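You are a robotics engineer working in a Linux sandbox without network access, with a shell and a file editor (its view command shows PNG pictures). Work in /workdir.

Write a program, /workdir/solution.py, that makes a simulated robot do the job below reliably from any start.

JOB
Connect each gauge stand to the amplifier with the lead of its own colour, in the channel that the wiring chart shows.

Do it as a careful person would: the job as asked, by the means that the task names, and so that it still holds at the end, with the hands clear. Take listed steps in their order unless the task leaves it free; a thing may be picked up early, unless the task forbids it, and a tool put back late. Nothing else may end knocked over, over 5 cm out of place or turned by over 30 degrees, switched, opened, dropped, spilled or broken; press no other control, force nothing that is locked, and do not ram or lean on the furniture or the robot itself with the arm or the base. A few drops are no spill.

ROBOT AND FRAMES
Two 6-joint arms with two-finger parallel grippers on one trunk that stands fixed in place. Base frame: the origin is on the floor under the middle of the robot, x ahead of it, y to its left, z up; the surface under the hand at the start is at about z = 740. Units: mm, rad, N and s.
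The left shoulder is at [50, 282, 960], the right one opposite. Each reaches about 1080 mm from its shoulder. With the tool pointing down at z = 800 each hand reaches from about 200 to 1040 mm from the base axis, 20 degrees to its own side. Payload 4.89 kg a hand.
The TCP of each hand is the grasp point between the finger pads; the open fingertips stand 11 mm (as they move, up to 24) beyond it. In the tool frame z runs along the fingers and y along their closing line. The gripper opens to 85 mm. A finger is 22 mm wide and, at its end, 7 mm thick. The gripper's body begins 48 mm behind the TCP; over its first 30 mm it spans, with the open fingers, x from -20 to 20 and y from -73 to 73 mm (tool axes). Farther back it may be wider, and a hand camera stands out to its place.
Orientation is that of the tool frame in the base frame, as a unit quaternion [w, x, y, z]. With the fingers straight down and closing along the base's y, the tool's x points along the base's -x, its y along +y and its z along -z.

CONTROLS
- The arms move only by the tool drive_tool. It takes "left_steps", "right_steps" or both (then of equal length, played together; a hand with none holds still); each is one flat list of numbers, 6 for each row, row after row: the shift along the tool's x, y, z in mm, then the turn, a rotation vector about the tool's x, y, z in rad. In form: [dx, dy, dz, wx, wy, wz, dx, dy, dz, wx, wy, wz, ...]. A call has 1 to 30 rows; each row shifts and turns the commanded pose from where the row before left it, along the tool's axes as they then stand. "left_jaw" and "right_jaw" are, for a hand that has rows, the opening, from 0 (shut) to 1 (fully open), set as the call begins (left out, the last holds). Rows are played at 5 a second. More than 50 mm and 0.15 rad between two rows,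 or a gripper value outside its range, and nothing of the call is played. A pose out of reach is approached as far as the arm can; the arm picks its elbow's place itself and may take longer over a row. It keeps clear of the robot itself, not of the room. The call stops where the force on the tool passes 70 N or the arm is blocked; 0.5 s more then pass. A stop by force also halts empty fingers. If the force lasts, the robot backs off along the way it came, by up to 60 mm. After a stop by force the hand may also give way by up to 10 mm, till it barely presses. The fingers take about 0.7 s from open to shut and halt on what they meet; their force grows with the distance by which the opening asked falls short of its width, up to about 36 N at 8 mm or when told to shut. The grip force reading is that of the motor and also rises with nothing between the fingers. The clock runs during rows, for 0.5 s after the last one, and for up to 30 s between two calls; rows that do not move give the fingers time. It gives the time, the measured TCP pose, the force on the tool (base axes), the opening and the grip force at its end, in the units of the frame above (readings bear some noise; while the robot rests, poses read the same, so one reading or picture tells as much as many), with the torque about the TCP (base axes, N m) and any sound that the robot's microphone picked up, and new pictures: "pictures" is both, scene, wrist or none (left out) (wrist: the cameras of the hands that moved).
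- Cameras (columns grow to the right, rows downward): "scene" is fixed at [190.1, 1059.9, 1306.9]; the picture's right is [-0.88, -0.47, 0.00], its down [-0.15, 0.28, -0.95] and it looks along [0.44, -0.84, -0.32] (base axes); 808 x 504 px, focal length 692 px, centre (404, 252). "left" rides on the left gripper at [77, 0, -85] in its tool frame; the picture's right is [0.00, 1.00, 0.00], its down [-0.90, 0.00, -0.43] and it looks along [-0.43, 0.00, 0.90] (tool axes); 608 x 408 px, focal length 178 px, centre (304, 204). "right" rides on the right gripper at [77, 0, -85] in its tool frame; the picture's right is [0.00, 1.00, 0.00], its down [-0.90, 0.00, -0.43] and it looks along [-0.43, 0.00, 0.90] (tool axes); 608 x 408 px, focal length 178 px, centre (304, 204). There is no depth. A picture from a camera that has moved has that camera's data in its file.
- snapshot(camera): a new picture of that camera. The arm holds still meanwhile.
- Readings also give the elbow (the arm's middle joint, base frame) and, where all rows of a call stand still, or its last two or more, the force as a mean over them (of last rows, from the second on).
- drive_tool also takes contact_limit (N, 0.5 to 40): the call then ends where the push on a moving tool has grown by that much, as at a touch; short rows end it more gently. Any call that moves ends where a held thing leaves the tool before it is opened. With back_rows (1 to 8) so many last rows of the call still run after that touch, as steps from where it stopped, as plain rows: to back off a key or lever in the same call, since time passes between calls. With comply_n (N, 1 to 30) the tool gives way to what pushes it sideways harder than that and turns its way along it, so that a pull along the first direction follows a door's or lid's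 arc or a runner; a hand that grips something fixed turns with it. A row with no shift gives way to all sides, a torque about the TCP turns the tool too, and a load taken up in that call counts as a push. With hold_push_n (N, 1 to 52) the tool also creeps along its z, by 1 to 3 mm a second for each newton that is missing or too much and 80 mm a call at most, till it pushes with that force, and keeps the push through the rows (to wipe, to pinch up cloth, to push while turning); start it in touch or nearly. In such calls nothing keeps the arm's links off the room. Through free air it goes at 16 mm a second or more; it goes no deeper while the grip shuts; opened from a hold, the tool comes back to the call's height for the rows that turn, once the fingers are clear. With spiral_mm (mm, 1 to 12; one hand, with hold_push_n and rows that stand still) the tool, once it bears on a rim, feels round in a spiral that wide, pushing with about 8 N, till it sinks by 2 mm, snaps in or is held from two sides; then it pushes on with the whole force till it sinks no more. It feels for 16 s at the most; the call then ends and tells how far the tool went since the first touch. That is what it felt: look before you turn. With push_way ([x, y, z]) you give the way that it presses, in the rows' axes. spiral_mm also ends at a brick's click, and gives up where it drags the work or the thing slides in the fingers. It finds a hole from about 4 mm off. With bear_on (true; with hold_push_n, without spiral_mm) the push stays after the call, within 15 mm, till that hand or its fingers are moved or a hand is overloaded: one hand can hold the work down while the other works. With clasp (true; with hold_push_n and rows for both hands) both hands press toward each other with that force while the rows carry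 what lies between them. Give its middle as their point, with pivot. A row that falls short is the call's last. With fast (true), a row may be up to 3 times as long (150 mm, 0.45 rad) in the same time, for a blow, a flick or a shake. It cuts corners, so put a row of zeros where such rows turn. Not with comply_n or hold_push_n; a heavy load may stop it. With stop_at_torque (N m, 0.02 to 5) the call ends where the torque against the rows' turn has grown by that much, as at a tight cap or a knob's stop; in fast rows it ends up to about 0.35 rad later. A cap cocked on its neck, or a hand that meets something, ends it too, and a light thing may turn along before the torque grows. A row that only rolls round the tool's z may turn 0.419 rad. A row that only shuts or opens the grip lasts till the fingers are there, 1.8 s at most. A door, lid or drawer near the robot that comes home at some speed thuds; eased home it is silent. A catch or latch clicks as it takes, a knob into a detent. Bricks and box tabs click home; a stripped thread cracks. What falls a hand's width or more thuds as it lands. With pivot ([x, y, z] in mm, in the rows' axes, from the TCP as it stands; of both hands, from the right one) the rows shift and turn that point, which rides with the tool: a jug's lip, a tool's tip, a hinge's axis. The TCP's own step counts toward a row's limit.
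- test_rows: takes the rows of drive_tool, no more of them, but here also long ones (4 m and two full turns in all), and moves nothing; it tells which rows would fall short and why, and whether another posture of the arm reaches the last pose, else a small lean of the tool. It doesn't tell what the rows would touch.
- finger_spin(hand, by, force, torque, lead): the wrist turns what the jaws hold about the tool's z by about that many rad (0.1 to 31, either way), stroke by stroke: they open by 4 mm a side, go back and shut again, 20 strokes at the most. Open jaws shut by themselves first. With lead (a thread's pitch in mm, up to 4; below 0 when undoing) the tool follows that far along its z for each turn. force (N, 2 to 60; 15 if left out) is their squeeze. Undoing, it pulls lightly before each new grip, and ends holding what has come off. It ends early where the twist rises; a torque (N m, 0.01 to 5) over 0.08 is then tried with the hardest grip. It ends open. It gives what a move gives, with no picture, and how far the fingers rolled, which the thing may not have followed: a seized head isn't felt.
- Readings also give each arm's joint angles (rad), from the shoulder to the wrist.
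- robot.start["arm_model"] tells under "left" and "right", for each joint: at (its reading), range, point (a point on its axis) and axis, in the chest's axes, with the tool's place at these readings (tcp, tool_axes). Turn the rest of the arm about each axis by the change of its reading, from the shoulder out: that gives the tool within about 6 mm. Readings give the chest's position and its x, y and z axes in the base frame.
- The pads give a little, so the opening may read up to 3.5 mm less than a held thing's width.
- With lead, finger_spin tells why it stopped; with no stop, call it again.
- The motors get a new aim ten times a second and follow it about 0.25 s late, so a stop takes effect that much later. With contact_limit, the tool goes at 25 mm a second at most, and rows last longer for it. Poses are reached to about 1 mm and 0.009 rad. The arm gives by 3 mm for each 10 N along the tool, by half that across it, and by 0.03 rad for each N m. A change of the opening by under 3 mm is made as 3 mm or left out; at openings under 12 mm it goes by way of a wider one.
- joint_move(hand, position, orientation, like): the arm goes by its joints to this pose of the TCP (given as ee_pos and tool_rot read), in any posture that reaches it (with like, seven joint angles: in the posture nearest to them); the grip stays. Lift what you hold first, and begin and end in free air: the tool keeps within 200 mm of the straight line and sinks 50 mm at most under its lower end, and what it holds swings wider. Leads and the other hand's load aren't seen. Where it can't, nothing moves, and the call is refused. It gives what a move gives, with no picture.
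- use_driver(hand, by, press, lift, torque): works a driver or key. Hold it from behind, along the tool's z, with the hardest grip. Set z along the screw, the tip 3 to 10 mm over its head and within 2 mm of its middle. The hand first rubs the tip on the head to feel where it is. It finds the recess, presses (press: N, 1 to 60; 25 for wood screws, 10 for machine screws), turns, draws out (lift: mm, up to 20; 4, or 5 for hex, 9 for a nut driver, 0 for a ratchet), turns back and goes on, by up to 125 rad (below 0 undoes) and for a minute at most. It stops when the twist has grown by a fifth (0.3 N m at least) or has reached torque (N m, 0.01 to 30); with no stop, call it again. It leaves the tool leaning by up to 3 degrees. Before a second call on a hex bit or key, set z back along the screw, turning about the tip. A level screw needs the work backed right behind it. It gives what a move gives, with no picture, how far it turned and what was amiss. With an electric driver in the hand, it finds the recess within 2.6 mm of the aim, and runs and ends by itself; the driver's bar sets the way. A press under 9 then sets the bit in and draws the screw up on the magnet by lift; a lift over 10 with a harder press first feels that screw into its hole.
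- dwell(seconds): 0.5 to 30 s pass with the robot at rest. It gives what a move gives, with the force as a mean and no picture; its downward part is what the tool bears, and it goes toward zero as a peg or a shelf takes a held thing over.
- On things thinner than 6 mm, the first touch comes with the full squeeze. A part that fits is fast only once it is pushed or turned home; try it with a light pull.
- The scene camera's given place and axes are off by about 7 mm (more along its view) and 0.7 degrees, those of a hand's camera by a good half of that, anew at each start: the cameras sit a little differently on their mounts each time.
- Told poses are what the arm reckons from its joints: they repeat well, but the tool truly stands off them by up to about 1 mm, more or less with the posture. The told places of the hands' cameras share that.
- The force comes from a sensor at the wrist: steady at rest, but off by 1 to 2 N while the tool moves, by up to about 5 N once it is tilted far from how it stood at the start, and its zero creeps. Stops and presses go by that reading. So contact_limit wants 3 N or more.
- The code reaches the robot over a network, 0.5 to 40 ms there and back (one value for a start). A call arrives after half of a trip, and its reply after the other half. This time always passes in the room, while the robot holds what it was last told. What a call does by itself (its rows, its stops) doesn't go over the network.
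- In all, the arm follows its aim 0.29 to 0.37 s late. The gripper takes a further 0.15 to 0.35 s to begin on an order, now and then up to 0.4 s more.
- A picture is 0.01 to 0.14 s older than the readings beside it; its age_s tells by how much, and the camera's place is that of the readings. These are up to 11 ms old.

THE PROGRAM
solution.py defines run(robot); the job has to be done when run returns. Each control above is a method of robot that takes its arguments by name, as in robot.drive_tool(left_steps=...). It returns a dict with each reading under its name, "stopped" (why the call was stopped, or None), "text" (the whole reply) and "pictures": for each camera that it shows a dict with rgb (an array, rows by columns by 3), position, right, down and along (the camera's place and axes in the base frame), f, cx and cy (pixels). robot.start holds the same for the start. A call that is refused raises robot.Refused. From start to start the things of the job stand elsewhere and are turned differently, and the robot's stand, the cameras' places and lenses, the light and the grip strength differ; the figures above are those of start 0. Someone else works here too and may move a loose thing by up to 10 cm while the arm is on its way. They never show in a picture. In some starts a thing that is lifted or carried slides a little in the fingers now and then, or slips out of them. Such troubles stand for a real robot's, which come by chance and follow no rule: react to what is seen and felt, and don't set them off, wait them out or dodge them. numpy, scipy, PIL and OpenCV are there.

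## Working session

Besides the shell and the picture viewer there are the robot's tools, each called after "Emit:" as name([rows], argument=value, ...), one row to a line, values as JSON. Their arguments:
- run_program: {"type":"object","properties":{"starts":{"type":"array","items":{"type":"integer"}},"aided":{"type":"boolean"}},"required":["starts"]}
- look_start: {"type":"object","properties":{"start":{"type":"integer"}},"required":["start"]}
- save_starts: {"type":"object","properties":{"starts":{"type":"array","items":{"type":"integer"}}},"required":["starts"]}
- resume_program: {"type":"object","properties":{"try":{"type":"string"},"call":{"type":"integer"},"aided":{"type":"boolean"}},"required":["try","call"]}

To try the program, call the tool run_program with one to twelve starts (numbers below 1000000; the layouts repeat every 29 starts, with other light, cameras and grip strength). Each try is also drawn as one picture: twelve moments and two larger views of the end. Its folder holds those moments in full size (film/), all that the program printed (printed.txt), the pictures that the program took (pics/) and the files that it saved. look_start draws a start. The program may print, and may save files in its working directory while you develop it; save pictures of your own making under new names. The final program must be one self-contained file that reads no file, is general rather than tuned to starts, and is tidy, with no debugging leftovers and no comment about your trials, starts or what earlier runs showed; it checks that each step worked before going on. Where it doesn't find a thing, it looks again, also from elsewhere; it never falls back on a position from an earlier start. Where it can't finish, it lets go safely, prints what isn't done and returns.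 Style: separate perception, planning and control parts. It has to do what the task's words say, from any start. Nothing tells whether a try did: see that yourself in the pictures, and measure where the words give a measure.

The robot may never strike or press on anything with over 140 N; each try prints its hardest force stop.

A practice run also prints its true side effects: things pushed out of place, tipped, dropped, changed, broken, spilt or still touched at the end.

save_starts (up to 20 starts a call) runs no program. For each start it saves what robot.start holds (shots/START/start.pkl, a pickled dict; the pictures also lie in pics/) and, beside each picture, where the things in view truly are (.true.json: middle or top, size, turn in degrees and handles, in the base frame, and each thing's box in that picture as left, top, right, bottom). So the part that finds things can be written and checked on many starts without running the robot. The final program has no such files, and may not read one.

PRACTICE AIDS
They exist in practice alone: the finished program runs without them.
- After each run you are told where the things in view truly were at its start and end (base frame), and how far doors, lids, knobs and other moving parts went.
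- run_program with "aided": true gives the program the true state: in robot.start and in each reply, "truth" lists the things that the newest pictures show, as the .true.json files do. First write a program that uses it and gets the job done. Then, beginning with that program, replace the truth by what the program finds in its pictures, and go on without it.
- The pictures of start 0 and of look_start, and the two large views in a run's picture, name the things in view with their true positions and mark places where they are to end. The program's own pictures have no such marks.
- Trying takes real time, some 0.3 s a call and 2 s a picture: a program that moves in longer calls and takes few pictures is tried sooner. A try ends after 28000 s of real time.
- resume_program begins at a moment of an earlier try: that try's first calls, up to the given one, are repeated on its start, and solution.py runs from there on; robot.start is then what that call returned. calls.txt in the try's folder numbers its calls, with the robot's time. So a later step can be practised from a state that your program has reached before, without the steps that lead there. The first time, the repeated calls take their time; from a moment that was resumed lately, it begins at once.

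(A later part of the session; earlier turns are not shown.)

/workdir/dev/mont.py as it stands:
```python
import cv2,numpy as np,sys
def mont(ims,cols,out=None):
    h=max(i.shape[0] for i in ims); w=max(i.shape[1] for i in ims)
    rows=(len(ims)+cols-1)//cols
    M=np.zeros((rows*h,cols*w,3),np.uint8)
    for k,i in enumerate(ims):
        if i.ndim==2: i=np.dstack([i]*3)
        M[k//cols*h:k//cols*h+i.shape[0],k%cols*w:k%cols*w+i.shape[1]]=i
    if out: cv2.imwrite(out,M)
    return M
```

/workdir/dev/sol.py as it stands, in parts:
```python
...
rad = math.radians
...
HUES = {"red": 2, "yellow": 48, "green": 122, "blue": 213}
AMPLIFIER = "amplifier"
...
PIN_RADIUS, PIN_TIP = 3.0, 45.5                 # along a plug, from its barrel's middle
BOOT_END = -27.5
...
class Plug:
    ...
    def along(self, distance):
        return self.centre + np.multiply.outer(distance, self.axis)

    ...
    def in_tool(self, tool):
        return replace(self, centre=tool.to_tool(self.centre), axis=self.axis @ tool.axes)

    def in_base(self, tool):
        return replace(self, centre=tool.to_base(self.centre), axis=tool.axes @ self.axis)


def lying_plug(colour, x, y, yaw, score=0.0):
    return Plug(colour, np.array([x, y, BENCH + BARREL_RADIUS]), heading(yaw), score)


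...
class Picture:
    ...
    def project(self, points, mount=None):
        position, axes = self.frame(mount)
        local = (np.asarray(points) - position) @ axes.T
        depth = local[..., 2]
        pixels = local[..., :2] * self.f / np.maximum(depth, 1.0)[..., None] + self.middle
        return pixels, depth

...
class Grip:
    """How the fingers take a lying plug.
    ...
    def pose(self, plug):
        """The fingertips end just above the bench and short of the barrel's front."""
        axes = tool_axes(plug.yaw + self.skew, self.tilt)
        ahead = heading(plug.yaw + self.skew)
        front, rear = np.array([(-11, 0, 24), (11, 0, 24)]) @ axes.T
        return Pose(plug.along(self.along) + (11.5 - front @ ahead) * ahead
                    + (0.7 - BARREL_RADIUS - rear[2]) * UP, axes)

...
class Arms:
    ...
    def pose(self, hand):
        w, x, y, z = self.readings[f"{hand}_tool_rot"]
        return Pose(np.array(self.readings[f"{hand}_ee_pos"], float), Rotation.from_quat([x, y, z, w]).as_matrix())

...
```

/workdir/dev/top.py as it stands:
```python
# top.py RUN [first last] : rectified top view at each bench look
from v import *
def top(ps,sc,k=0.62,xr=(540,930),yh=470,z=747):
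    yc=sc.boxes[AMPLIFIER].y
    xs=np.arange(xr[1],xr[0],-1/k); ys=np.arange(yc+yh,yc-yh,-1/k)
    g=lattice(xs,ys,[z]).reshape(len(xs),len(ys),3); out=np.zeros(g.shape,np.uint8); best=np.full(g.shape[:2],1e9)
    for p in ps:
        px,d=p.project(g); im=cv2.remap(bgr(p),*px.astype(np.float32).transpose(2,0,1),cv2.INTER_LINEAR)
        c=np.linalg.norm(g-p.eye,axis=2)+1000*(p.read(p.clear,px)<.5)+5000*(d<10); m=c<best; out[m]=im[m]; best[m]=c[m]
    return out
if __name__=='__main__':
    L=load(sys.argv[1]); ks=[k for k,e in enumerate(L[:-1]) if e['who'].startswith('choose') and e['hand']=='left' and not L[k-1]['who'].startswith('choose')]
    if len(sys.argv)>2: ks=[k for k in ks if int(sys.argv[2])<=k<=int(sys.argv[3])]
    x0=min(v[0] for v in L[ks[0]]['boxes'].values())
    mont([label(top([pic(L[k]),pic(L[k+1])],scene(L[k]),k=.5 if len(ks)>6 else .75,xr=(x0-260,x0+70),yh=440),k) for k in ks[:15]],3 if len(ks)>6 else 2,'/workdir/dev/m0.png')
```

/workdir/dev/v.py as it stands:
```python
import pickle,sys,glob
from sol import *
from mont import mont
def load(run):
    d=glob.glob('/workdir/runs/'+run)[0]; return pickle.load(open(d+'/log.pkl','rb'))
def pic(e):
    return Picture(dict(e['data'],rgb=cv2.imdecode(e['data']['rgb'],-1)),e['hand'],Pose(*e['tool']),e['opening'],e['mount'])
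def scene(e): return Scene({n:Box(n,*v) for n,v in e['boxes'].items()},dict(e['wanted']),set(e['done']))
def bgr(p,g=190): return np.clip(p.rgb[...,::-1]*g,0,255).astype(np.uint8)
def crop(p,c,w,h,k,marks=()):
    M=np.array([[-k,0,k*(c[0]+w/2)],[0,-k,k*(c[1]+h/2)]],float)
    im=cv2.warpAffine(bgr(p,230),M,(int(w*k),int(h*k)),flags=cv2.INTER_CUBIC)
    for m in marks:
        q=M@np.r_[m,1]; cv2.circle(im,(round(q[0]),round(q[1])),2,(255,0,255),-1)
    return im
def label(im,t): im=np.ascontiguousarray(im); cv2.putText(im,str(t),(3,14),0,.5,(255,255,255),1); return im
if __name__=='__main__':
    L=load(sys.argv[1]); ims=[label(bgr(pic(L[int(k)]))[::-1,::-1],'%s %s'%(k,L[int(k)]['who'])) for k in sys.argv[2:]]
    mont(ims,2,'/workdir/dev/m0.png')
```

View /workdir/dev/m0.png

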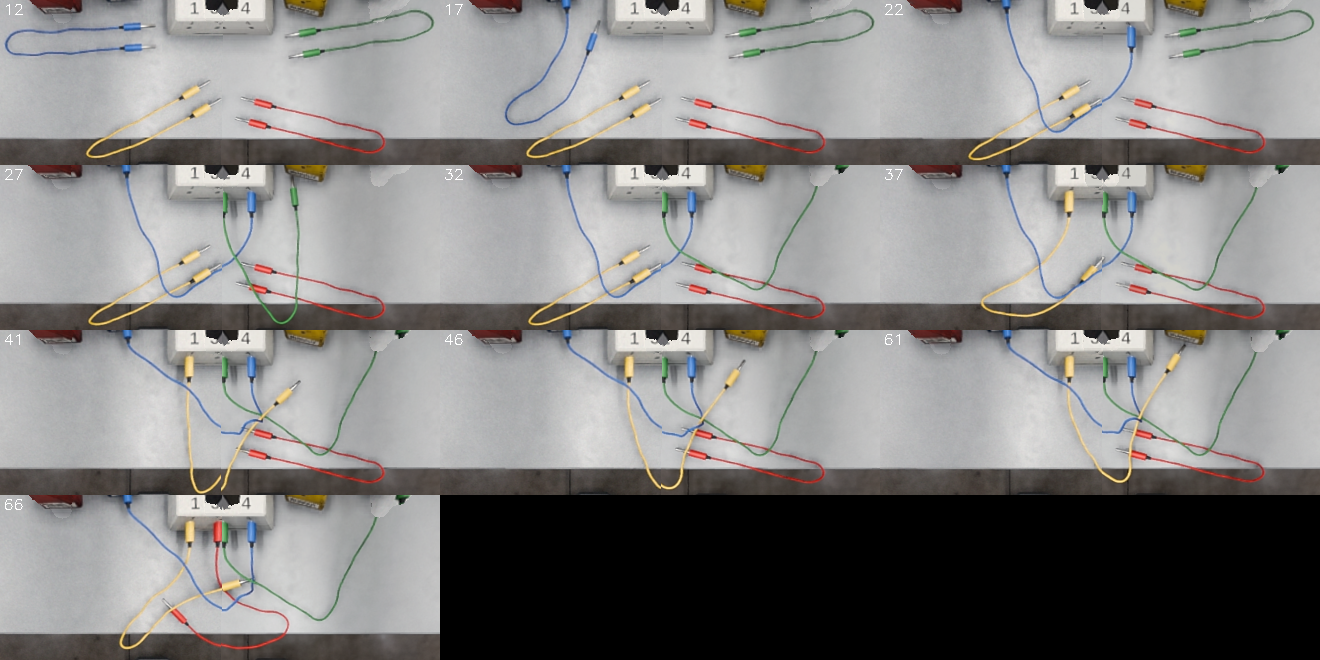

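```bash
cd /workdir/dev; python3 s.py '012_start[37]' | cut -c1-230; python3 top.py 012_start3; cp m0.png m1.png; python3 top.py 012_start7
```

```text
== 012_start3
survey {a: [872.0,-39.3,-4.0],r: [870.4,259.5,20.7],y: [842.5,-218.1,-9.5],g: [840.0,-332.4,-34.4],b: [863.1,126.9,13.7]}
#23 p13 b(814,42,-85)->b1 L t20 s0 a0 o29 c0 SNAP F<=9
#49 p18 b(771,39,-75)->a4 R t20 s0 a0 o29 c14 SNAP F<=10
#75 p23 g(776,-130,98)->a3 R t20 s-15 a0 o35 c22 SNAP F<=15
#99 p28 g(847,-102,55)->g1 R t28 s0 a-60 o20 c192 RELAYg(784,-120,55) => None [#102 no room to take green plug]
#105 p31 y(707,107,-82)->a1 L t20 s0 a0 o29 c0 boot[-5.25, 0.59] [#115 yellow plug has slid in fingers]
#125 p36 y(779,10,-60)->a1 L t20 s0 a0 o29 c0 ! ! brace SNAP F<=15
#176 p41 y(634,22,-90)->y1 L t28 s0 a0 o29 c6 => y1 R t20 s0 a0 o29 => y1 R t20 s0 a0 o29 [#187 no grip was settled on]
#191 p46 y(634,22,-89)->y1 R t20 s0 a0 o29 c0 SNAP F<=16
#214 p51 r(683,-90,68)->a2 L t20 s0 a0 o22 c214 => a2 L t20 s0 a0 o29 boot[-3.5, 0.23] boot[-3.25, 0.73] SNAP F<=9
#243 p56 lim25 None
#247 p58 lim25 None [#250 a hand did not reach its place]
#253 p60 lim25 None
#256 p62 lim25 None [#259 a hand did not reach its place]
#262 p64 lim25 None
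#265 p66 lim25 None [#268 a hand did not reach its place]
#271 p68 lim25 None
#274 p70 lim25 None [#277 a hand did not reach its place]
#280 p72 lim25 None
#283 p74 lim25 None [#286 a hand did not reach its place]
#290 p76 lim25 None
#293 p78 lim25 None [#296 a hand did not reach its place]
== 012_start7
survey {a: [840.3,-107.8,2.4],r: [860.6,201.3,-2.5],y: [869.0,-281.3,-7.4],g: [870.2,-399.1,-1.8],b: [875.4,61.6,3.9]}
#23 p13 g(807,-189,84)->g1 R t28 s-15 a-6 o35 c35 SNAP F<=19
#49 p18 g(747,-307,75)->a3 R t20 s0 a0 o29 c0 SNAP F<=11
#75 p23 b(786,-68,-89)->b1 L t28 s15 a0 o35 c28 SNAP F<=12
#97 p28 b(741,-31,-77)->a4 R t20 s0 a0 o29 c0 brace SNAP F<=18
#133 p33 y(705,17,-79)->a1 L t20 s0 a7 o29 c128 RELAYy(724,-20,-79)
#150 p36 y(723,-19,-79)->a1 L t20 s0 a0 o29 c0 boot[-3.0, 0.46] brace SNAP F<=14
#188 p41 y(657,-58,-68)->y1 L t20 s0 a-60 o20 c186 RELAYy(700,-60,-68) => y1 L t20 s0 a-60 o20 RELAYy(688,-60,-68)
#203 p44 y(681,-64,-66)->y1 R t20 s0 a0 o29 c0 ! ! SNAP F<=19
#233 p49 r(703,-210,89)->a2 R t20 s0 a-42 o20 c166 RELAYr(700,-120,89) => a2 R t20 s-180 a-42 o20 RELAYr(712,-100,91) => a2 R t20 s-180 a-42 o20 RELAYr(712,-100,94)
#252 p53 r(655,-155,25)->r1 R t20 s0 a-42 o20 c166 RELAYr(724,-100,25) => r1 R t20 s0 a-42 o20 RELAYr(724,-100,19) [#260 red plug slipped out]
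#265 p56 lim25 None
#268 p58 lim25 None [#271 a hand did not reach its place]
#274 p60 lim25 None
#277 p62 lim25 None [#280 a hand did not reach its place]
#283 p64 lim25 None
#286 p66 lim25 None [#289 a hand did not reach its place]
#292 p68 lim25 None
#295 p70 lim25 None [#298 a hand did not reach its place]
#301 p72 lim25 None
#304 p74 lim25 None [#307 a hand did not reach its place]
```

View /workdir/dev/m1.png

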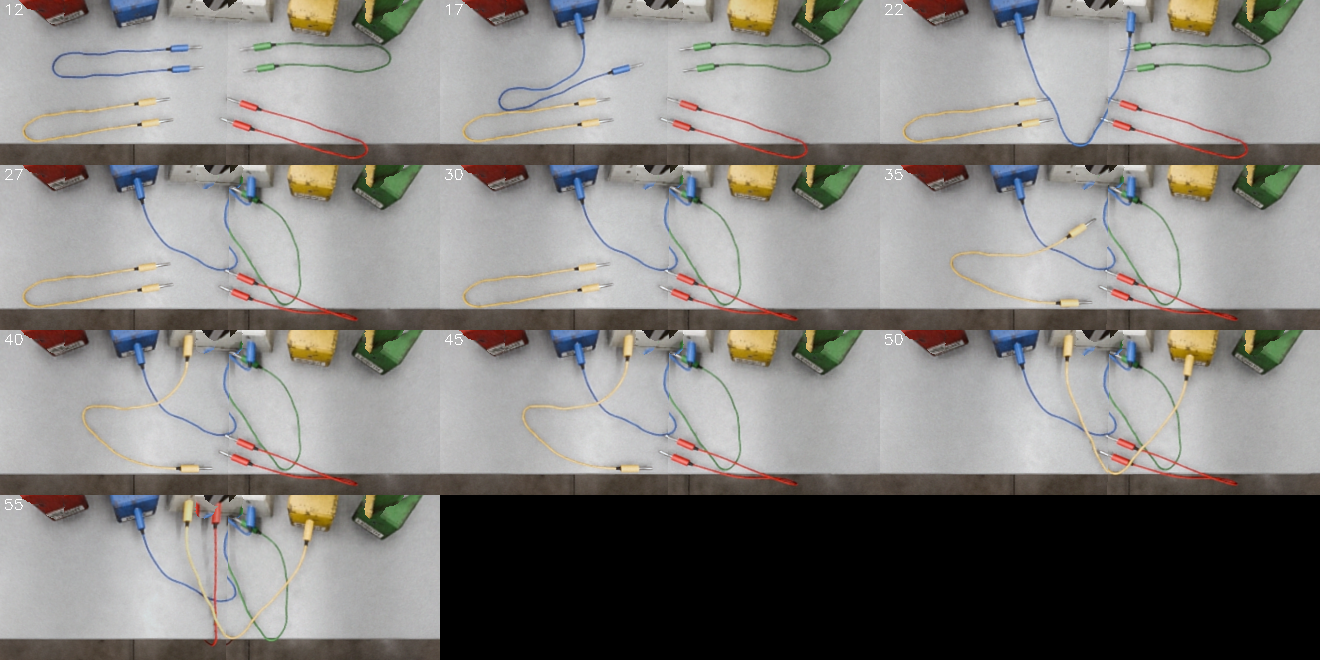

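View /workdir/dev/m0.png

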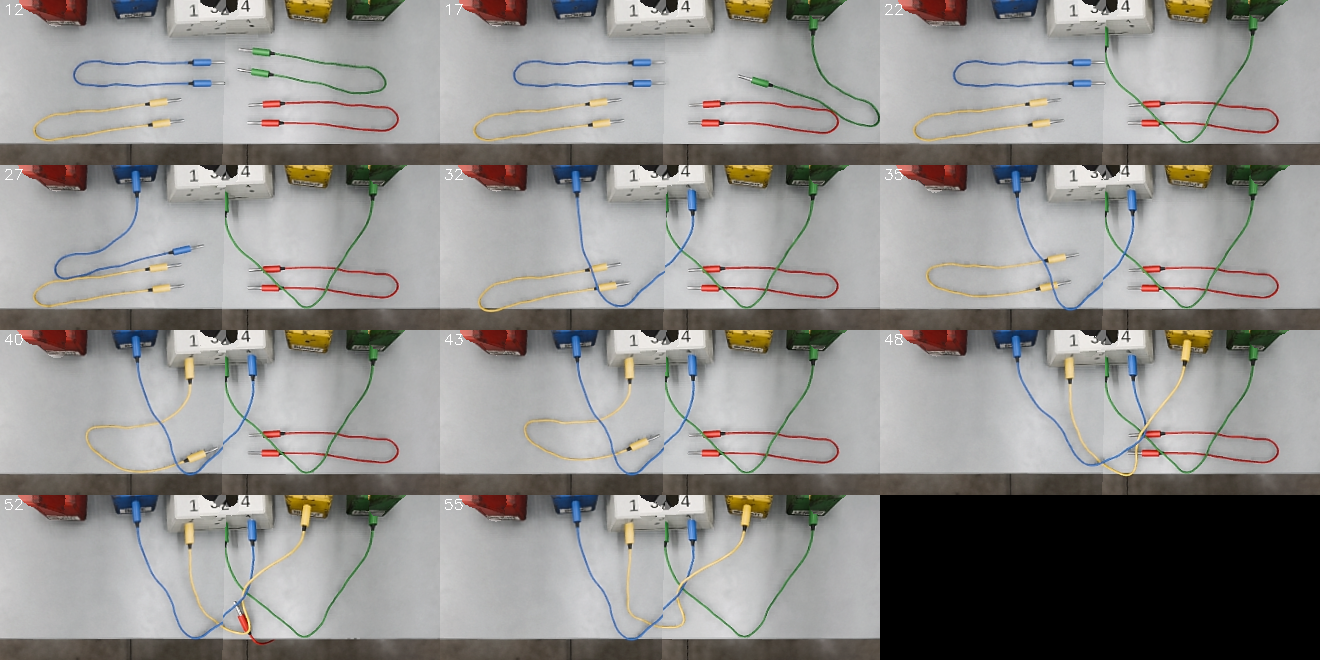

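```bash
cd /workdir/dev; for s in 5 6 9 10 16; do python3 s.py 012_start$s | grep -v 'lim25 None' | grep -v '^survey' | cut -c1-200; done; python3 top.py 012_start6; cp m0.png m1.png; python3 top.py 012_start9 0 60
```

```text
== 012_start5
#21 p13 b(786,252,-60)->b1 L t20 s0 a0 o29 c0 SNAP F<=14
#44 p18 b(767,190,-47)->a4 R t28 s15 a0 o35 c28 brace SNAP F<=19
#79 p23 g(777,-121,95)->g1 R t20 s-15 a0 o35 c22 ! SNAP F<=18
#110 p28 g(730,-141,53)->a3 R t20 s0 a0 o29 c0 ! ! ! SNAP F<=20
#152 p33 y(722,135,-74)->a1 L t20 s0 a0 o29 c0 SNAP F<=16
#183 p38 y(689,92,-35)->y1 L t20 s0 a0 o29 c0 ! ! SNAP F<=18
#215 p43 r(650,14,75)->a2 L t20 s0 a0 o22 c14 => a2 L t20 s0 a0 o29 brace SNAP F<=24
#254 p48 lim25 r(610,48,56)->r1 R t20 s15 a-42 o25 c189 RELAYr(652,60,56) => r1 R t20 s0 a-42 o20 RELAYr(652,60,58)
#268 p51 r(657,69,42)->r1 L t20 s0 a0 o29 c0 SNAP F<=13
== 012_start6
#22 p13 b(816,-11,-122)->b1 L t13 s15 a0 o35 c34 SNAP F<=18
#48 p18 b(777,17,-99)->a4 R t20 s15 a0 o35 c23 nobrace SNAP F<=16
#76 p23 g(834,-136,119)->g1 R t20 s-180 a0 o29 c133 RELAYg(772,-480,-91) => g1 R t20 s-180 a0 o29 RELAYg(712,-480,-92)
#91 p26 g(712,-478,-90)->g1 R t20 s15 a0 o35 c22 ! [#121 green plug did not snap home] F<=39
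#139 p41 g(719,-86,83)->a3 R t20 s0 a0 o29 c0 SNAP F<=11
#167 p46 y(697,-51,-100)->a1 L t20 s0 a0 o29 c0 SNAP F<=12
#194 p51 y(650,-59,-104)->y1 R t20 s-180 a38 o21 c174 RELAYy(652,100,106) => y1 R t20 s165 a38 o27 RELAYy(652,100,107)
#211 p54 y(616,47,153)->y1 L t20 s-180 a0 o29 c133 RELAYy(652,140,-87) => y1 L t20 s-180 a0 o29 RELAYy(664,60,-111)
#227 p57 y(648,30,-145)->y1 L t20 s0 a0 o29 c120 RELAYy(712,-40,5) => y1 L t20 s0 a0 o29 RELAYy(700,-40,4)
#241 p60 y(699,-43,-1)->y1 R t20 s0 a0 o29 c0 ! ! ! ! ! SNAP F<=16
#291 p65 r(671,-174,84)->r1 L t13 s0 a0 o29 c12 [#300 red lead caught on something] [#301 red lead caught on something]
#305 p69 r(720,-171,16)->a2 L t20 s0 a0 o29 c0 SNAP F<=13
#333 p74 lim25 r(720,23,39)->r1 L t20 s0 a-6 o29 c7 [#339 something lies under fingers]
#344 p77 r(717,21,23)->r1 L t20 s0 a0 o22 c14 => r1 L t20 s-15 a-6 o28 boot[-5.25, 0.87] ! ! ! ! ! ! ! [#384 red pin did not find its socket]
#392 p82 r(808,202,46)->r1 L t20 s0 a0 o29 c0 SNAP F<=10
== 012_start9
#23 p13 b(792,81,-99)->b1 L t20 s15 a0 o35 c22 SNAP F<=19
#47 p18 b(729,91,-90)->a4 R t20 s15 a0 o35 c22 brace [#90 blue plug did not snap home] F<=35
#110 p33 g(751,-97,101)->a3 R t20 s-15 a0 o35 c22 brace SNAP F<=20
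#148 p38 g(820,-70,24)->g1 R t20 s0 a0 o29 c0 => g1 R t28 s0 a0 o29 ! ! ! ! ! ! ! [#188 green pin did not find its socket]
#197 p43 g(761,-283,-45)->g1 R t20 s0 a0 o29 c0 SNAP F<=17
#224 p48 r(648,-18,81)->r1 L t20 s0 a0 o29 c0 SNAP F<=21
#253 p53 r(709,-11,-69)->a2 L t20 s15 a-6 o35 c29 brace SNAP F<=20
== 012_start10
#23 p13 g(713,-246,86)->a3 R t20 s0 a0 o29 c0 SNAP F<=11
#49 p18 b(705,-25,-102)->a4 R t20 s15 a0 o35 c22 SNAP F<=13
#77 p23 b(763,-46,-55)->b1 L t28 s0 a-42 o20 c172 RELAYb(724,-60,-55) => b1 L t28 s0 a-42 o20 RELAYb(724,-60,-54)
#92 p26 b(745,-41,-22)->b1 L t20 s0 a0 o29 c0 ! ! SNAP F<=24
#123 p31 r(639,-218,68)->a2 L t13 s0 a0 o29 c12 => a2 L t20 s0 a0 o29 boot[-5.0, 0.72] SNAP F<=19
#150 p36 r(612,-91,16)->r1 R t20 s34 a0 o46 c51 => r1 R t20 s0 a0 o22 boot[-5.0, 0.83] SNAP F<=18
#177 p41 y(650,-8,-96)->a1 L t20 s0 a0 o29 c0 brace SNAP F<=17
#218 p46 lim25 y(615,-13,-93)->y1 L t35 s0 a0 o29 c18 SNAP F<=19
== 012_start16
#21 p13 g(846,-59,84)->g1 R t35 s-25 a0 o40 c56 boot[-3.75, 0.8] SNAP F<=14
#44 p18 g(789,-118,74)->a3 R t20 s0 a0 o29 c0 SNAP F<=18
#74 p23 b(840,141,-86)->b1 L t28 s34 a0 o46 c70 [#105 blue plug did not snap home] F<=25
#124 p38 b(797,136,-75)->a4 L t20 s0 a0 o29 c120 RELAYb(748,80,-75)
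#138 p41 b(746,76,-69)->a4 R t20 s0 a0 o29 c16 ! brace SNAP F<=22
#181 p46 r(724,-8,83)->r1 L t20 s0 a0 o29 c0 => r1 L t20 s0 a-6 o29 [#192 red lead caught on something]
#202 p50 r(828,282,24)->r1 L t20 s-15 a0 o35 c22 => r1 L t20 s0 a0 o29 boot[4.0, 0.63] [#232 red plug did not snap home] F<=27
#250 p65 r(827,17,-40)->a2 L t20 s0 a-60 o20 c186 RELAYr(736,40,-40) => a2 L t20 s0 a-60 o20 RELAYr(736,40,-38)
#265 p68 r(730,33,-43)->a2 L t20 s0 a0 o29 c0 SNAP F<=13
#289 p73 y(714,184,-69)->y1 L t20 s0 a33 o14 c170 RELAYy(712,100,-69) => y1 L t20 s0 a33 o14 RELAYy(712,120,-68) [#295 something lies under fingers]
#300 p76 y(714,184,-70)->y1 L t20 s0 a38 o21 c162 RELAYy(712,100,-70) => y1 L t20 s0 a38 o21 RELAYy(712,120,-68) [#307 something lies under fingers]
#312 p79 y(714,184,-72)->y1 L t28 s0 a33 o21 c162 RELAYy(712,120,-72) => y1 L t28 s0 a33 o21 RELAYy(712,100,-68)
#326 p82 y(759,165,-84)->a1 L t20 s0 a-6 o29 c7 => a1 L t20 s0 a0 o29 boot[-11.0, -0.34] brace SNAP F<=15
#365 p87 y(718,89,-72)->y1 L t20 s0 a0 o29 c0 SNAP F<=11
```

View /workdir/dev/m1.png

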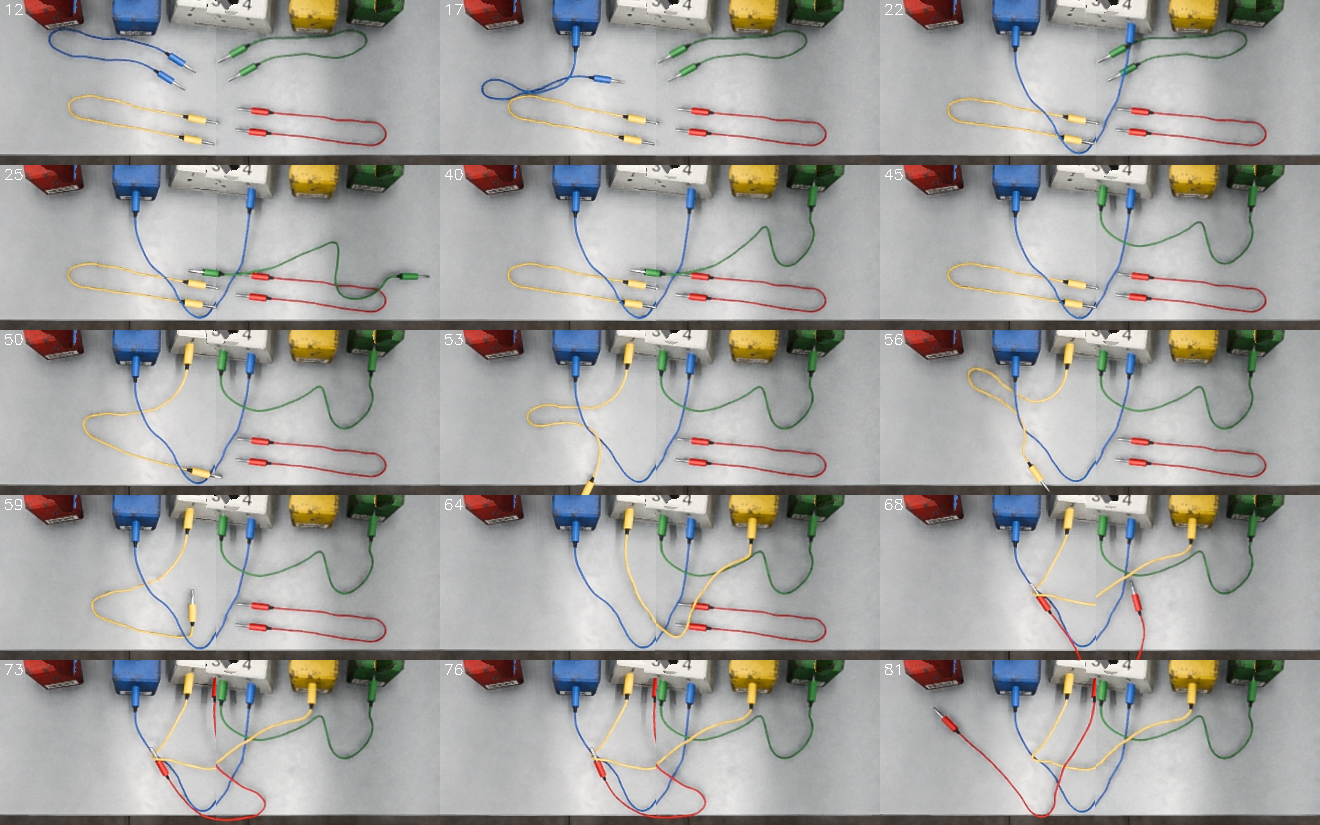

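View /workdir/dev/m0.png

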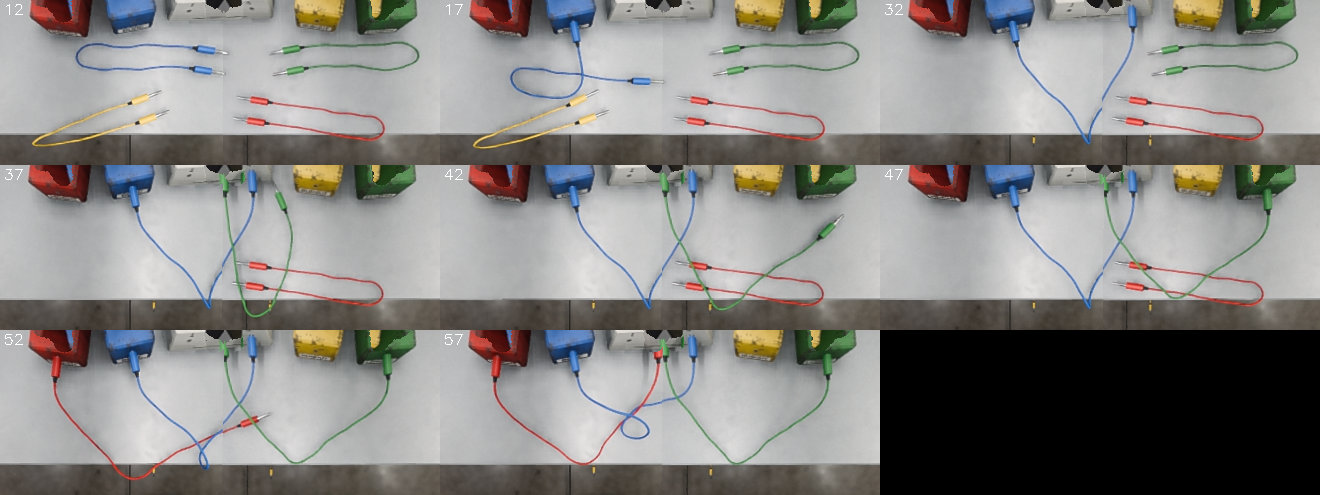

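```bash
cd /workdir/dev; cat > p.py <<'E'
# p.py RUN from to : compact push trace
import sys,re,glob
d=glob.glob('/workdir/runs/'+sys.argv[1])[0]; lo,hi=map(int,sys.argv[2:4]); out=[]; last=''
for l in open(d+'/notes.txt'):
    m=re.match(r'\s+#(\d+) t\S+ rt\S+ (\S+) (\w)\[([^]]*)\] F\[([^]]*)\] w(\S+)',l)
    if m and lo<=int(m[1])<=hi:
        w=m[2].split('/')[-1]; p=eval(m[4]); f=eval(m[5])
        out.append(('' if w==last else '\n %s#%s '%(w,m[1]))+'%.1f,%.0f,%.0f(%.0f,%.0f,%.0f)'%(*p,*f)+('!' if 'stopped' in l else '')+('S' if 'snap' in l else '')); last=w
print(sys.argv[1],' '.join(out))
E
python3 p.py 012_start16 82 105; python3 p.py 012_start9 56 90 ; python3 p.py 012_start6 100 121; python3 p.py 012_start1 280 303;  python3 p.py 012_start16 211 232; python3 n.py 012_start1 167 172; python3 n.py 012_start6 298 302; python3 n.py 012_start16 190 194
```

```text
012_start16 
 pick#82 834.6,148,768(-0,-1,3) 
 carry#84 800.8,199,802(0,-1,0) 
 find_mouth#86 817.1,203,806(-0,-1,-1) 816.1,202,807(-1,-1,-0) 815.7,202,808(-0,-1,-1) 815.8,202,806(0,-0,-0) 831.0,205,806(-3,-1,-1) 
 push#91 837.2,206,806(-5,-1,-0) 840.1,207,806(-17,-3,2) 845.3,207,805(-20,-4,0) 850.8,208,806(-15,-2,-1) 852.2,209,806(-15,-2,-1) 853.5,209,806(-16,-2,-0) 854.4,209,806(-16,-2,-0) 854.6,209,806(-21,-2,1) 854.7,209,806(-24,-3,2) 856.4,209,806(-25,-2,2) 858.1,210,806(-24,-2,0) 860.5,210,806(-22,-2,2) 860.2,210,806(-2,-2,-2) 
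 release#104 860.3,210,806(-3,-2,-1) 860.8,211,861(-1,-0,-0)
012_start9 
 carry#56 781.6,-25,802(-0,-1,0) 
 find_mouth#58 797.7,-25,806(-0,0,-0) 798.4,-24,806(-0,0,0) 811.8,-24,806(-2,-1,-0) 
 push#61 816.0,-23,806(-9,-2,0) 819.0,-23,806(-9,-2,1) 820.7,-23,806(-13,-3,1) 821.3,-23,807(-17,-5,2) 821.1,-23,806(-6,-2,0) 
 go#66 939.3,54,899(1,0,1) 
 brace#67 939.4,54,850(1,-0,1) 939.3,54,848(0,0,1) 939.4,55,838(0,-0,2)! 939.2,55,838(-7,2,31) 
 push#71 821.6,-23,807(-17,-3,2) 826.6,-23,806(-23,-5,2) 830.9,-23,805(-24,-6,1) 831.9,-23,805(-26,-6,1) 835.8,-23,805(-19,-4,-1) 837.1,-23,805(-19,-5,-0) 838.6,-23,805(-21,-5,-0) 838.6,-23,805(-25,-6,0) 839.1,-23,805(-27,-7,1) 839.5,-24,805(-30,-9,1) 840.4,-24,805(-33,-10,2) 842.2,-24,805(-33,-12,2) 843.4,-25,805(-35,-13,2) 842.7,-25,805(7,-4,-4) 
 push_home#85 940.1,53,888(1,0,1) 939.7,54,898(1,0,1) 
 go#87 501.5,451,1000(0,-0,0) 500.5,450,1000(0,-0,0) 
 release#89 842.6,-25,805(-1,-0,0) 842.2,-23,861(-0,-0,-0)
012_start6 
 pick#100 712.1,-471,767(-0,0,-0) 
 carry#102 807.4,-381,801(0,1,0) 
 find_mouth#104 823.1,-383,805(0,1,-0) 835.5,-384,805(-0,0,-0)! 
 push#106 836.1,-384,806(-22,2,5) 838.2,-384,806(-39,3,6) 842.7,-385,806(-38,3,7) 853.9,-385,806(-17,2,4) 854.1,-386,806(-24,4,5) 860.3,-386,804(-8,3,-2) 860.4,-386,804(-11,2,-2) 860.4,-386,804(-16,2,-2) 864.3,-387,803(-11,3,-4) 865.6,-387,803(-11,2,-3) 866.6,-387,803(-12,2,-2) 866.9,-387,803(-15,2,-2) 867.4,-388,803(-17,1,-3) 867.3,-388,803(-4,2,-4) 
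 release#120 867.3,-388,803(0,0,0) 867.3,-388,860(0,-0,0)
012_start1 
 carry#280 751.4,265,802(-1,-2,1) 
 find_mouth#282 768.3,266,805(-1,-2,0) 765.8,265,806(-0,-1,0) 780.9,265,806(-2,-3,0) 
 push#285 787.0,266,806(-7,-4,2) 790.1,266,806(-16,-3,3) 796.8,266,806(-19,-3,2) 798.1,266,806(-23,-4,3) 798.6,266,805(-27,-2,3) 799.3,266,805(-30,-2,2) 800.4,266,805(-31,-2,3) 801.1,266,805(-32,-2,4) 802.1,266,804(-34,-4,2) 803.2,266,804(-35,-3,3) 804.7,266,804(-35,-3,2) 806.5,266,804(-35,-3,2) 808.3,266,804(-36,-2,3) 809.0,266,804(-36,-2,3) 810.5,266,804(-37,-4,3) 816.4,266,803(-22,-3,-1) 816.1,266,803(-1,-5,-4) 
 release#302 816.0,267,803(-1,-1,1) 816.5,267,861(-0,-1,0)
012_start16 
 carry#211 830.6,368,799(1,-2,-0) 830.6,368,799(1,-2,-0) 829.2,370,801(0,-1,-1) 
 find_mouth#215 846.0,367,804(-0,-1,-1) 860.7,365,804(-0,-1,-1) 
 push#217 863.7,364,806(-12,2,2) 869.8,363,806(-18,1,4) 878.8,362,803(-9,1,-3) 880.4,362,803(-11,-0,-3) 881.4,362,803(-10,-0,-3) 881.8,361,803(-14,-0,-2) 881.9,361,803(-17,2,-2) 881.9,361,803(-22,2,-1) 883.7,361,803(-21,3,-1) 883.8,361,803(-27,3,-1) 887.9,360,803(-16,2,-1) 889.5,360,803(-16,2,-2) 891.1,360,803(-16,1,-2) 891.1,360,802(-0,-0,-6) 
 release#231 891.1,360,802(1,-1,-1) 890.9,360,860(0,-1,-2)
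== 012_start1
#167 t294.0 pick R[626.6, -22.9, 766.7] F[-1.8, -1.4, 0.6] w13.6 e0.4/0.006
#168 pic40 right pick
#168 pic40 boot_slide ('yellow', [-1.0, 0.44])
#169 t305.5 line_up/carry_to/carry R[727.0, -160.0, 849.1] F[-1.2, 2.8, -2.2] w13.6 e1.9/0.003   row 11 : the force on the tool changed by a
#169 pic40 TROUBLE the yellow lead caught on something
#170 t310.9 put_aside/lay_down/carry_to/carry R[706.1, -157.7, 778.5] F[-1.2, 1.8, -0.2] w13.6 e0.9/0.001
#171 t312.6 put_aside/lay_down R[706.6, -157.0, 770.6] F[-0.9, 0.9, 0.4] w13.6 e1.4/0.001   row 5 : the force on the tool changed by as much
#172 t313.8 put_aside/lay_down/release R[706.6, -157.7, 770.3] F[-1.6, -0.1, -0.8] w25.5 e1.3/0.001
== 012_start6
#298 t549.7 pick L[669.5, -176.9, 766.7] F[-0.3, 0.0, 0.0] w13.9 e1.5/0.008
#299 pic67 left pick
#299 pic67 boot_slide ('red', [-1.5, 0.75])
#300 t564.1 line_up/carry_to/carry L[755.0, 47.4, 849.4] F[1.4, -4.3, -1.6] w13.9 e0.6/0.015   row 13 : the force on the tool changed by as 
#300 pic67 TROUBLE the red lead caught on something
#301 t566.5 put_aside/lay_down/carry_to/carry L[751.3, 48.6, 843.3] F[2.5, -7.9, -2.4] w13.9 e3.6/0.037   row 3 : the force on the tool chan
#301 pic67 TROUBLE the red lead caught on something
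#302 t569.3 choose_move/look_from/go L[805.0, 71.4, 982.2] F[0.7, -1.0, -0.8] w84.7 e3.0/0.018 R[806.4, -268.7, 982.9] F[2.2, -0.5, -0.5] w8
== 012_start16
#190 t315.9 pick L[722.4, -19.8, 767.6] F[1.0, 0.0, 0.7] w14.0 e0.7/0.007
#191 pic48 left pick
#191 pic48 boot_slide ('red', [-2.0, 0.81])
#192 t333.6 line_up/carry_to/carry L[809.1, 291.3, 847.5] F[1.4, -5.5, -1.4] w14.0 e2.7/0.017   row 16 : the force on the tool changed by as
#192 pic48 TROUBLE the red lead caught on something
#193 t338.9 put_aside/lay_down/carry_to/carry L[806.7, 296.0, 778.3] F[0.1, -6.9, 1.0] w14.0 e2.2/0.009
#194 t340.0 put_aside/lay_down/carry_to/carry L[806.7, 296.1, 778.3] F[0.3, -6.8, 0.9] w14.0 e2.1/0.009
```

```bash
cd /workdir/dev; python3 - <<'E'
from v import *
import json
L=load('012_start16'); print(json.dumps(L[-1]['truth'])[:900])
E
grep -c . ../runs/012_start16/calls.txt; sed -n '97,104p' ../runs/012_start16/calls.txt; for s in 1 6 9 16; do python3 s.py 012_start$s | grep '^survey' | tail -1; done
```

```text
[{"name": "red lead", "centre": [778.0, 177.0, 768.0], "corners": [[841.0, 361.0, 781.0], [738.0, 35.0, 764.0], [833.0, 71.0, 785.0], [864.0, 364.0, 785.0]], "top_z": 785.0}, {"name": "red plug", "centre": [899.0, 359.0, 785.0], "size": [14.0, 14.0, 74.0], "yaw": -97.0, "tilt": 90, "foot_top_z": [777.0, 793.0]}, {"name": "red plug", "centre": [868.0, 71.0, 785.0], "size": [14.0, 14.0, 74.0], "yaw": 91.0, "tilt": 90, "foot_top_z": [775.0, 795.0]}, {"name": "blue lead", "centre": [788.0, 146.0, 772.0], "corners": [[771.0, 254.0, 756.0], [729.0, 241.0, 743.0], [831.0, -29.0, 784.0], [836.0, -29.0, 785.0]], "top_z": 787.0}, {"name": "blue plug", "centre": [871.0, -29.0, 785.0], "size": [14.0, 14.0, 74.0], "yaw": -89.0, "tilt": 90, "foot_top_z": [776.0, 794.0]}, {"name": "blue plug",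 "centre": [870.0, 213.0, 785.0], "size": [14.0, 14.0, 74.0], "yaw": -82.0, "tilt": 90, "foot_top_z": [777.0, 7
389
97 164.4 s drive_tool
98 165.5 s drive_tool
99 166.6 s drive_tool
100 167.6 s drive_tool
101 168.7 s drive_tool
102 169.8 s drive_tool
103 170.8 s drive_tool
104 172.1 s drive_tool
survey {a: [779.0,-49.3,-1.3],r: [823.4,266.9,1.7],y: [829.3,-216.0,-14.7],g: [856.8,-355.3,-9.6],b: [850.2,138.2,5.1]}
survey {a: [878.0,-98.9,-6.6],r: [880.8,213.2,9.9],y: [868.6,-281.3,-3.8],g: [887.6,-376.4,-16.2],b: [865.9,70.4,-1.5]}
survey {a: [855.4,50.6,3.5],r: [820.6,358.2,-7.1],y: [832.7,-137.8,-7.8],g: [824.5,-263.5,5.1],b: [830.5,227.2,10.7]}
survey {a: [876.0,46.0,1.1],r: [908.9,355.0,-8.0],y: [884.0,-129.8,-0.4],g: [926.7,-234.7,-6.4],b: [879.3,213.3,10.4]}
```

```bash
cd /workdir/dev; python3 - <<'E'
from top import *
ims=[]
for r in ('012_start1','012_start5','012_start7','012_start10'):
    L=load(r); sc=scene(L[12]); sc.boxes[AMPLIFIER].y=0
    im=top([pic(L[k]) for k in (0,1,10,11,12,13)],sc,k=.33,xr=(500,1350),yh=1000,z=740)
    for y in range(-900,901,100): cv2.line(im,(int((1000-y)*.33),im.shape[0]-8-6*(y==0)),(int((1000-y)*.33),im.shape[0]),(0,255,255))
    for x in range(600,1301,100): cv2.line(im,(0,int((1350-x)*.33)),(8,int((1350-x)*.33)),(0,255,255))
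    ims.append(label(im,r))
mont(ims,2,'m0.png')
E
```

```text
(no output)
```

View /workdir/dev/m0.png

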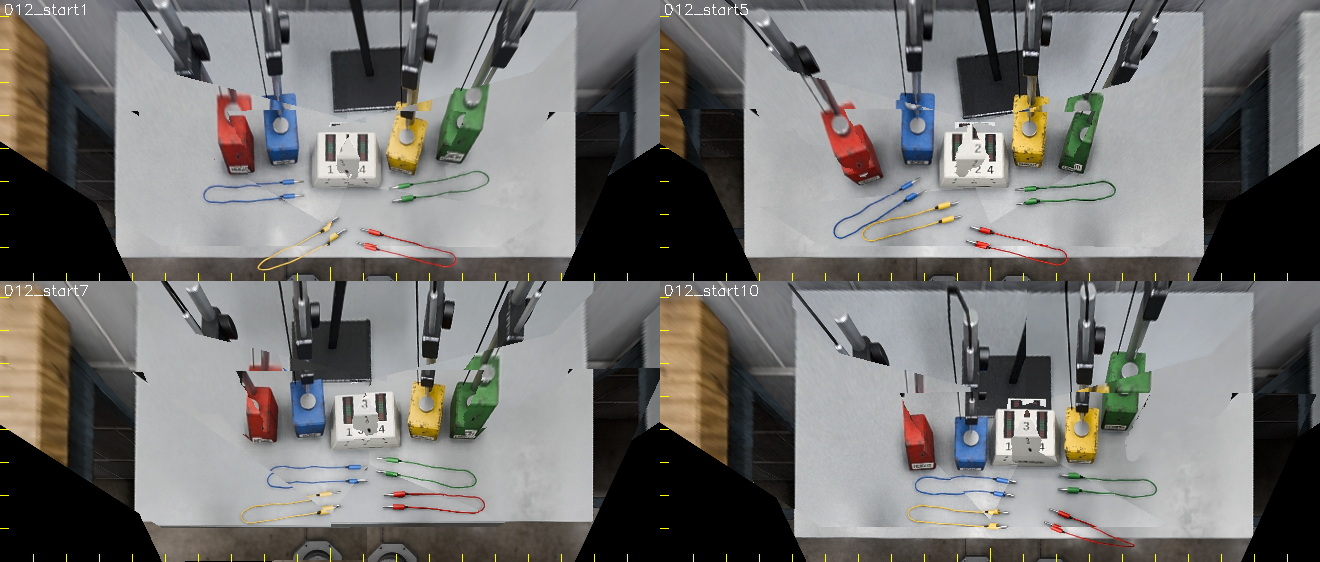

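```bash
cd /workdir/dev; cat > t8.py <<'E'
from v import *
import re
def cases(run):
    d=glob.glob('/workdir/runs/'+run)[0]; out=[]; cur=None; sl=0
    for l in open(d+'/notes.txt'):
        if l.startswith('move_for') and '->' in l:
            m=re.search(r'(\w)\(.*->(\w)(\d) \w t(\d+) s(\S+) a(\S+)',l); cur=dict(c=[c for c in HUES if c[0]==m[1]][0],g=Grip(rad(int(m[4])),0,float(m[6])),fails=0,sl=[],k=None)
        elif l.startswith('boot_slide'): cur['sl'].append(eval(l.split('] ',1)[1])[1])
        elif re.search(r'pic\d+ \w+ line_up',l): cur['k']=int(re.search(r'pic(\d+)',l)[1]); out.append(cur)
        elif 'find_mouth' in l and 'stopped' in l: cur['fails']+=1
    return out
def held(c,p):
    pl=lying_plug(c['c'],0,0,0); h=pl.in_tool(c['g'].pose(pl))
    return h.in_base(p.tool)
if __name__=='__main__':
    ims=[]
    for run in ('012_start5','012_start9','012_start6'):
        L=load(run)
        for c in cases(run):
            p=pic(L[c['k']]); h=held(c,p); px=p.project(h.along(np.array([PIN_TIP,0,BOOT_END])))[0]
            ims.append(label(crop(p,px[1]+[0,8],36,80,4,marks=px[[0,2]]),'%s/%d f%d %s'%(run[-1],c['k'],c['fails'],c['sl'][0][0])))
    mont(ims,9,'m0.png')
E
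python3 t8.py; python3 n.py 012_start3 247 251
```

```text
== 012_start3
#247 pic58 right choose_move/look_from
#247 pic58 next_move lim3 None   of
#247 pic58 next_move lim25 None   of
#248 t427.9 choose_move/look_from/go L[797.6, 98.3, 995.8] F[0.2, 0.0, 0.4] w85.3 e30.6/0.026 R[809.2, -149.2, 999.8] F[-0.5, 1.3, 1.5] w85.
#249 t428.8 choose_move/look_from/go L[797.6, 96.6, 995.6] F[0.0, 0.0, -0.6] w85.3 e29.1/0.026
#250 t429.7 choose_move/look_from/go L[797.5, 94.2, 995.1] F[0.9, 0.3, -0.5] w85.3 e27.1/0.028
#250 pic58 TROUBLE a hand did not reach its place
#251 t431.1 choose_move/look_from/go L[780.2, 131.1, 984.9] F[0.7, -0.3, -0.7] w85.3 e0.5/0.003 R[780.2, -209.5, 984.7] F[-1.6, 1.1, 0.4] w8
```

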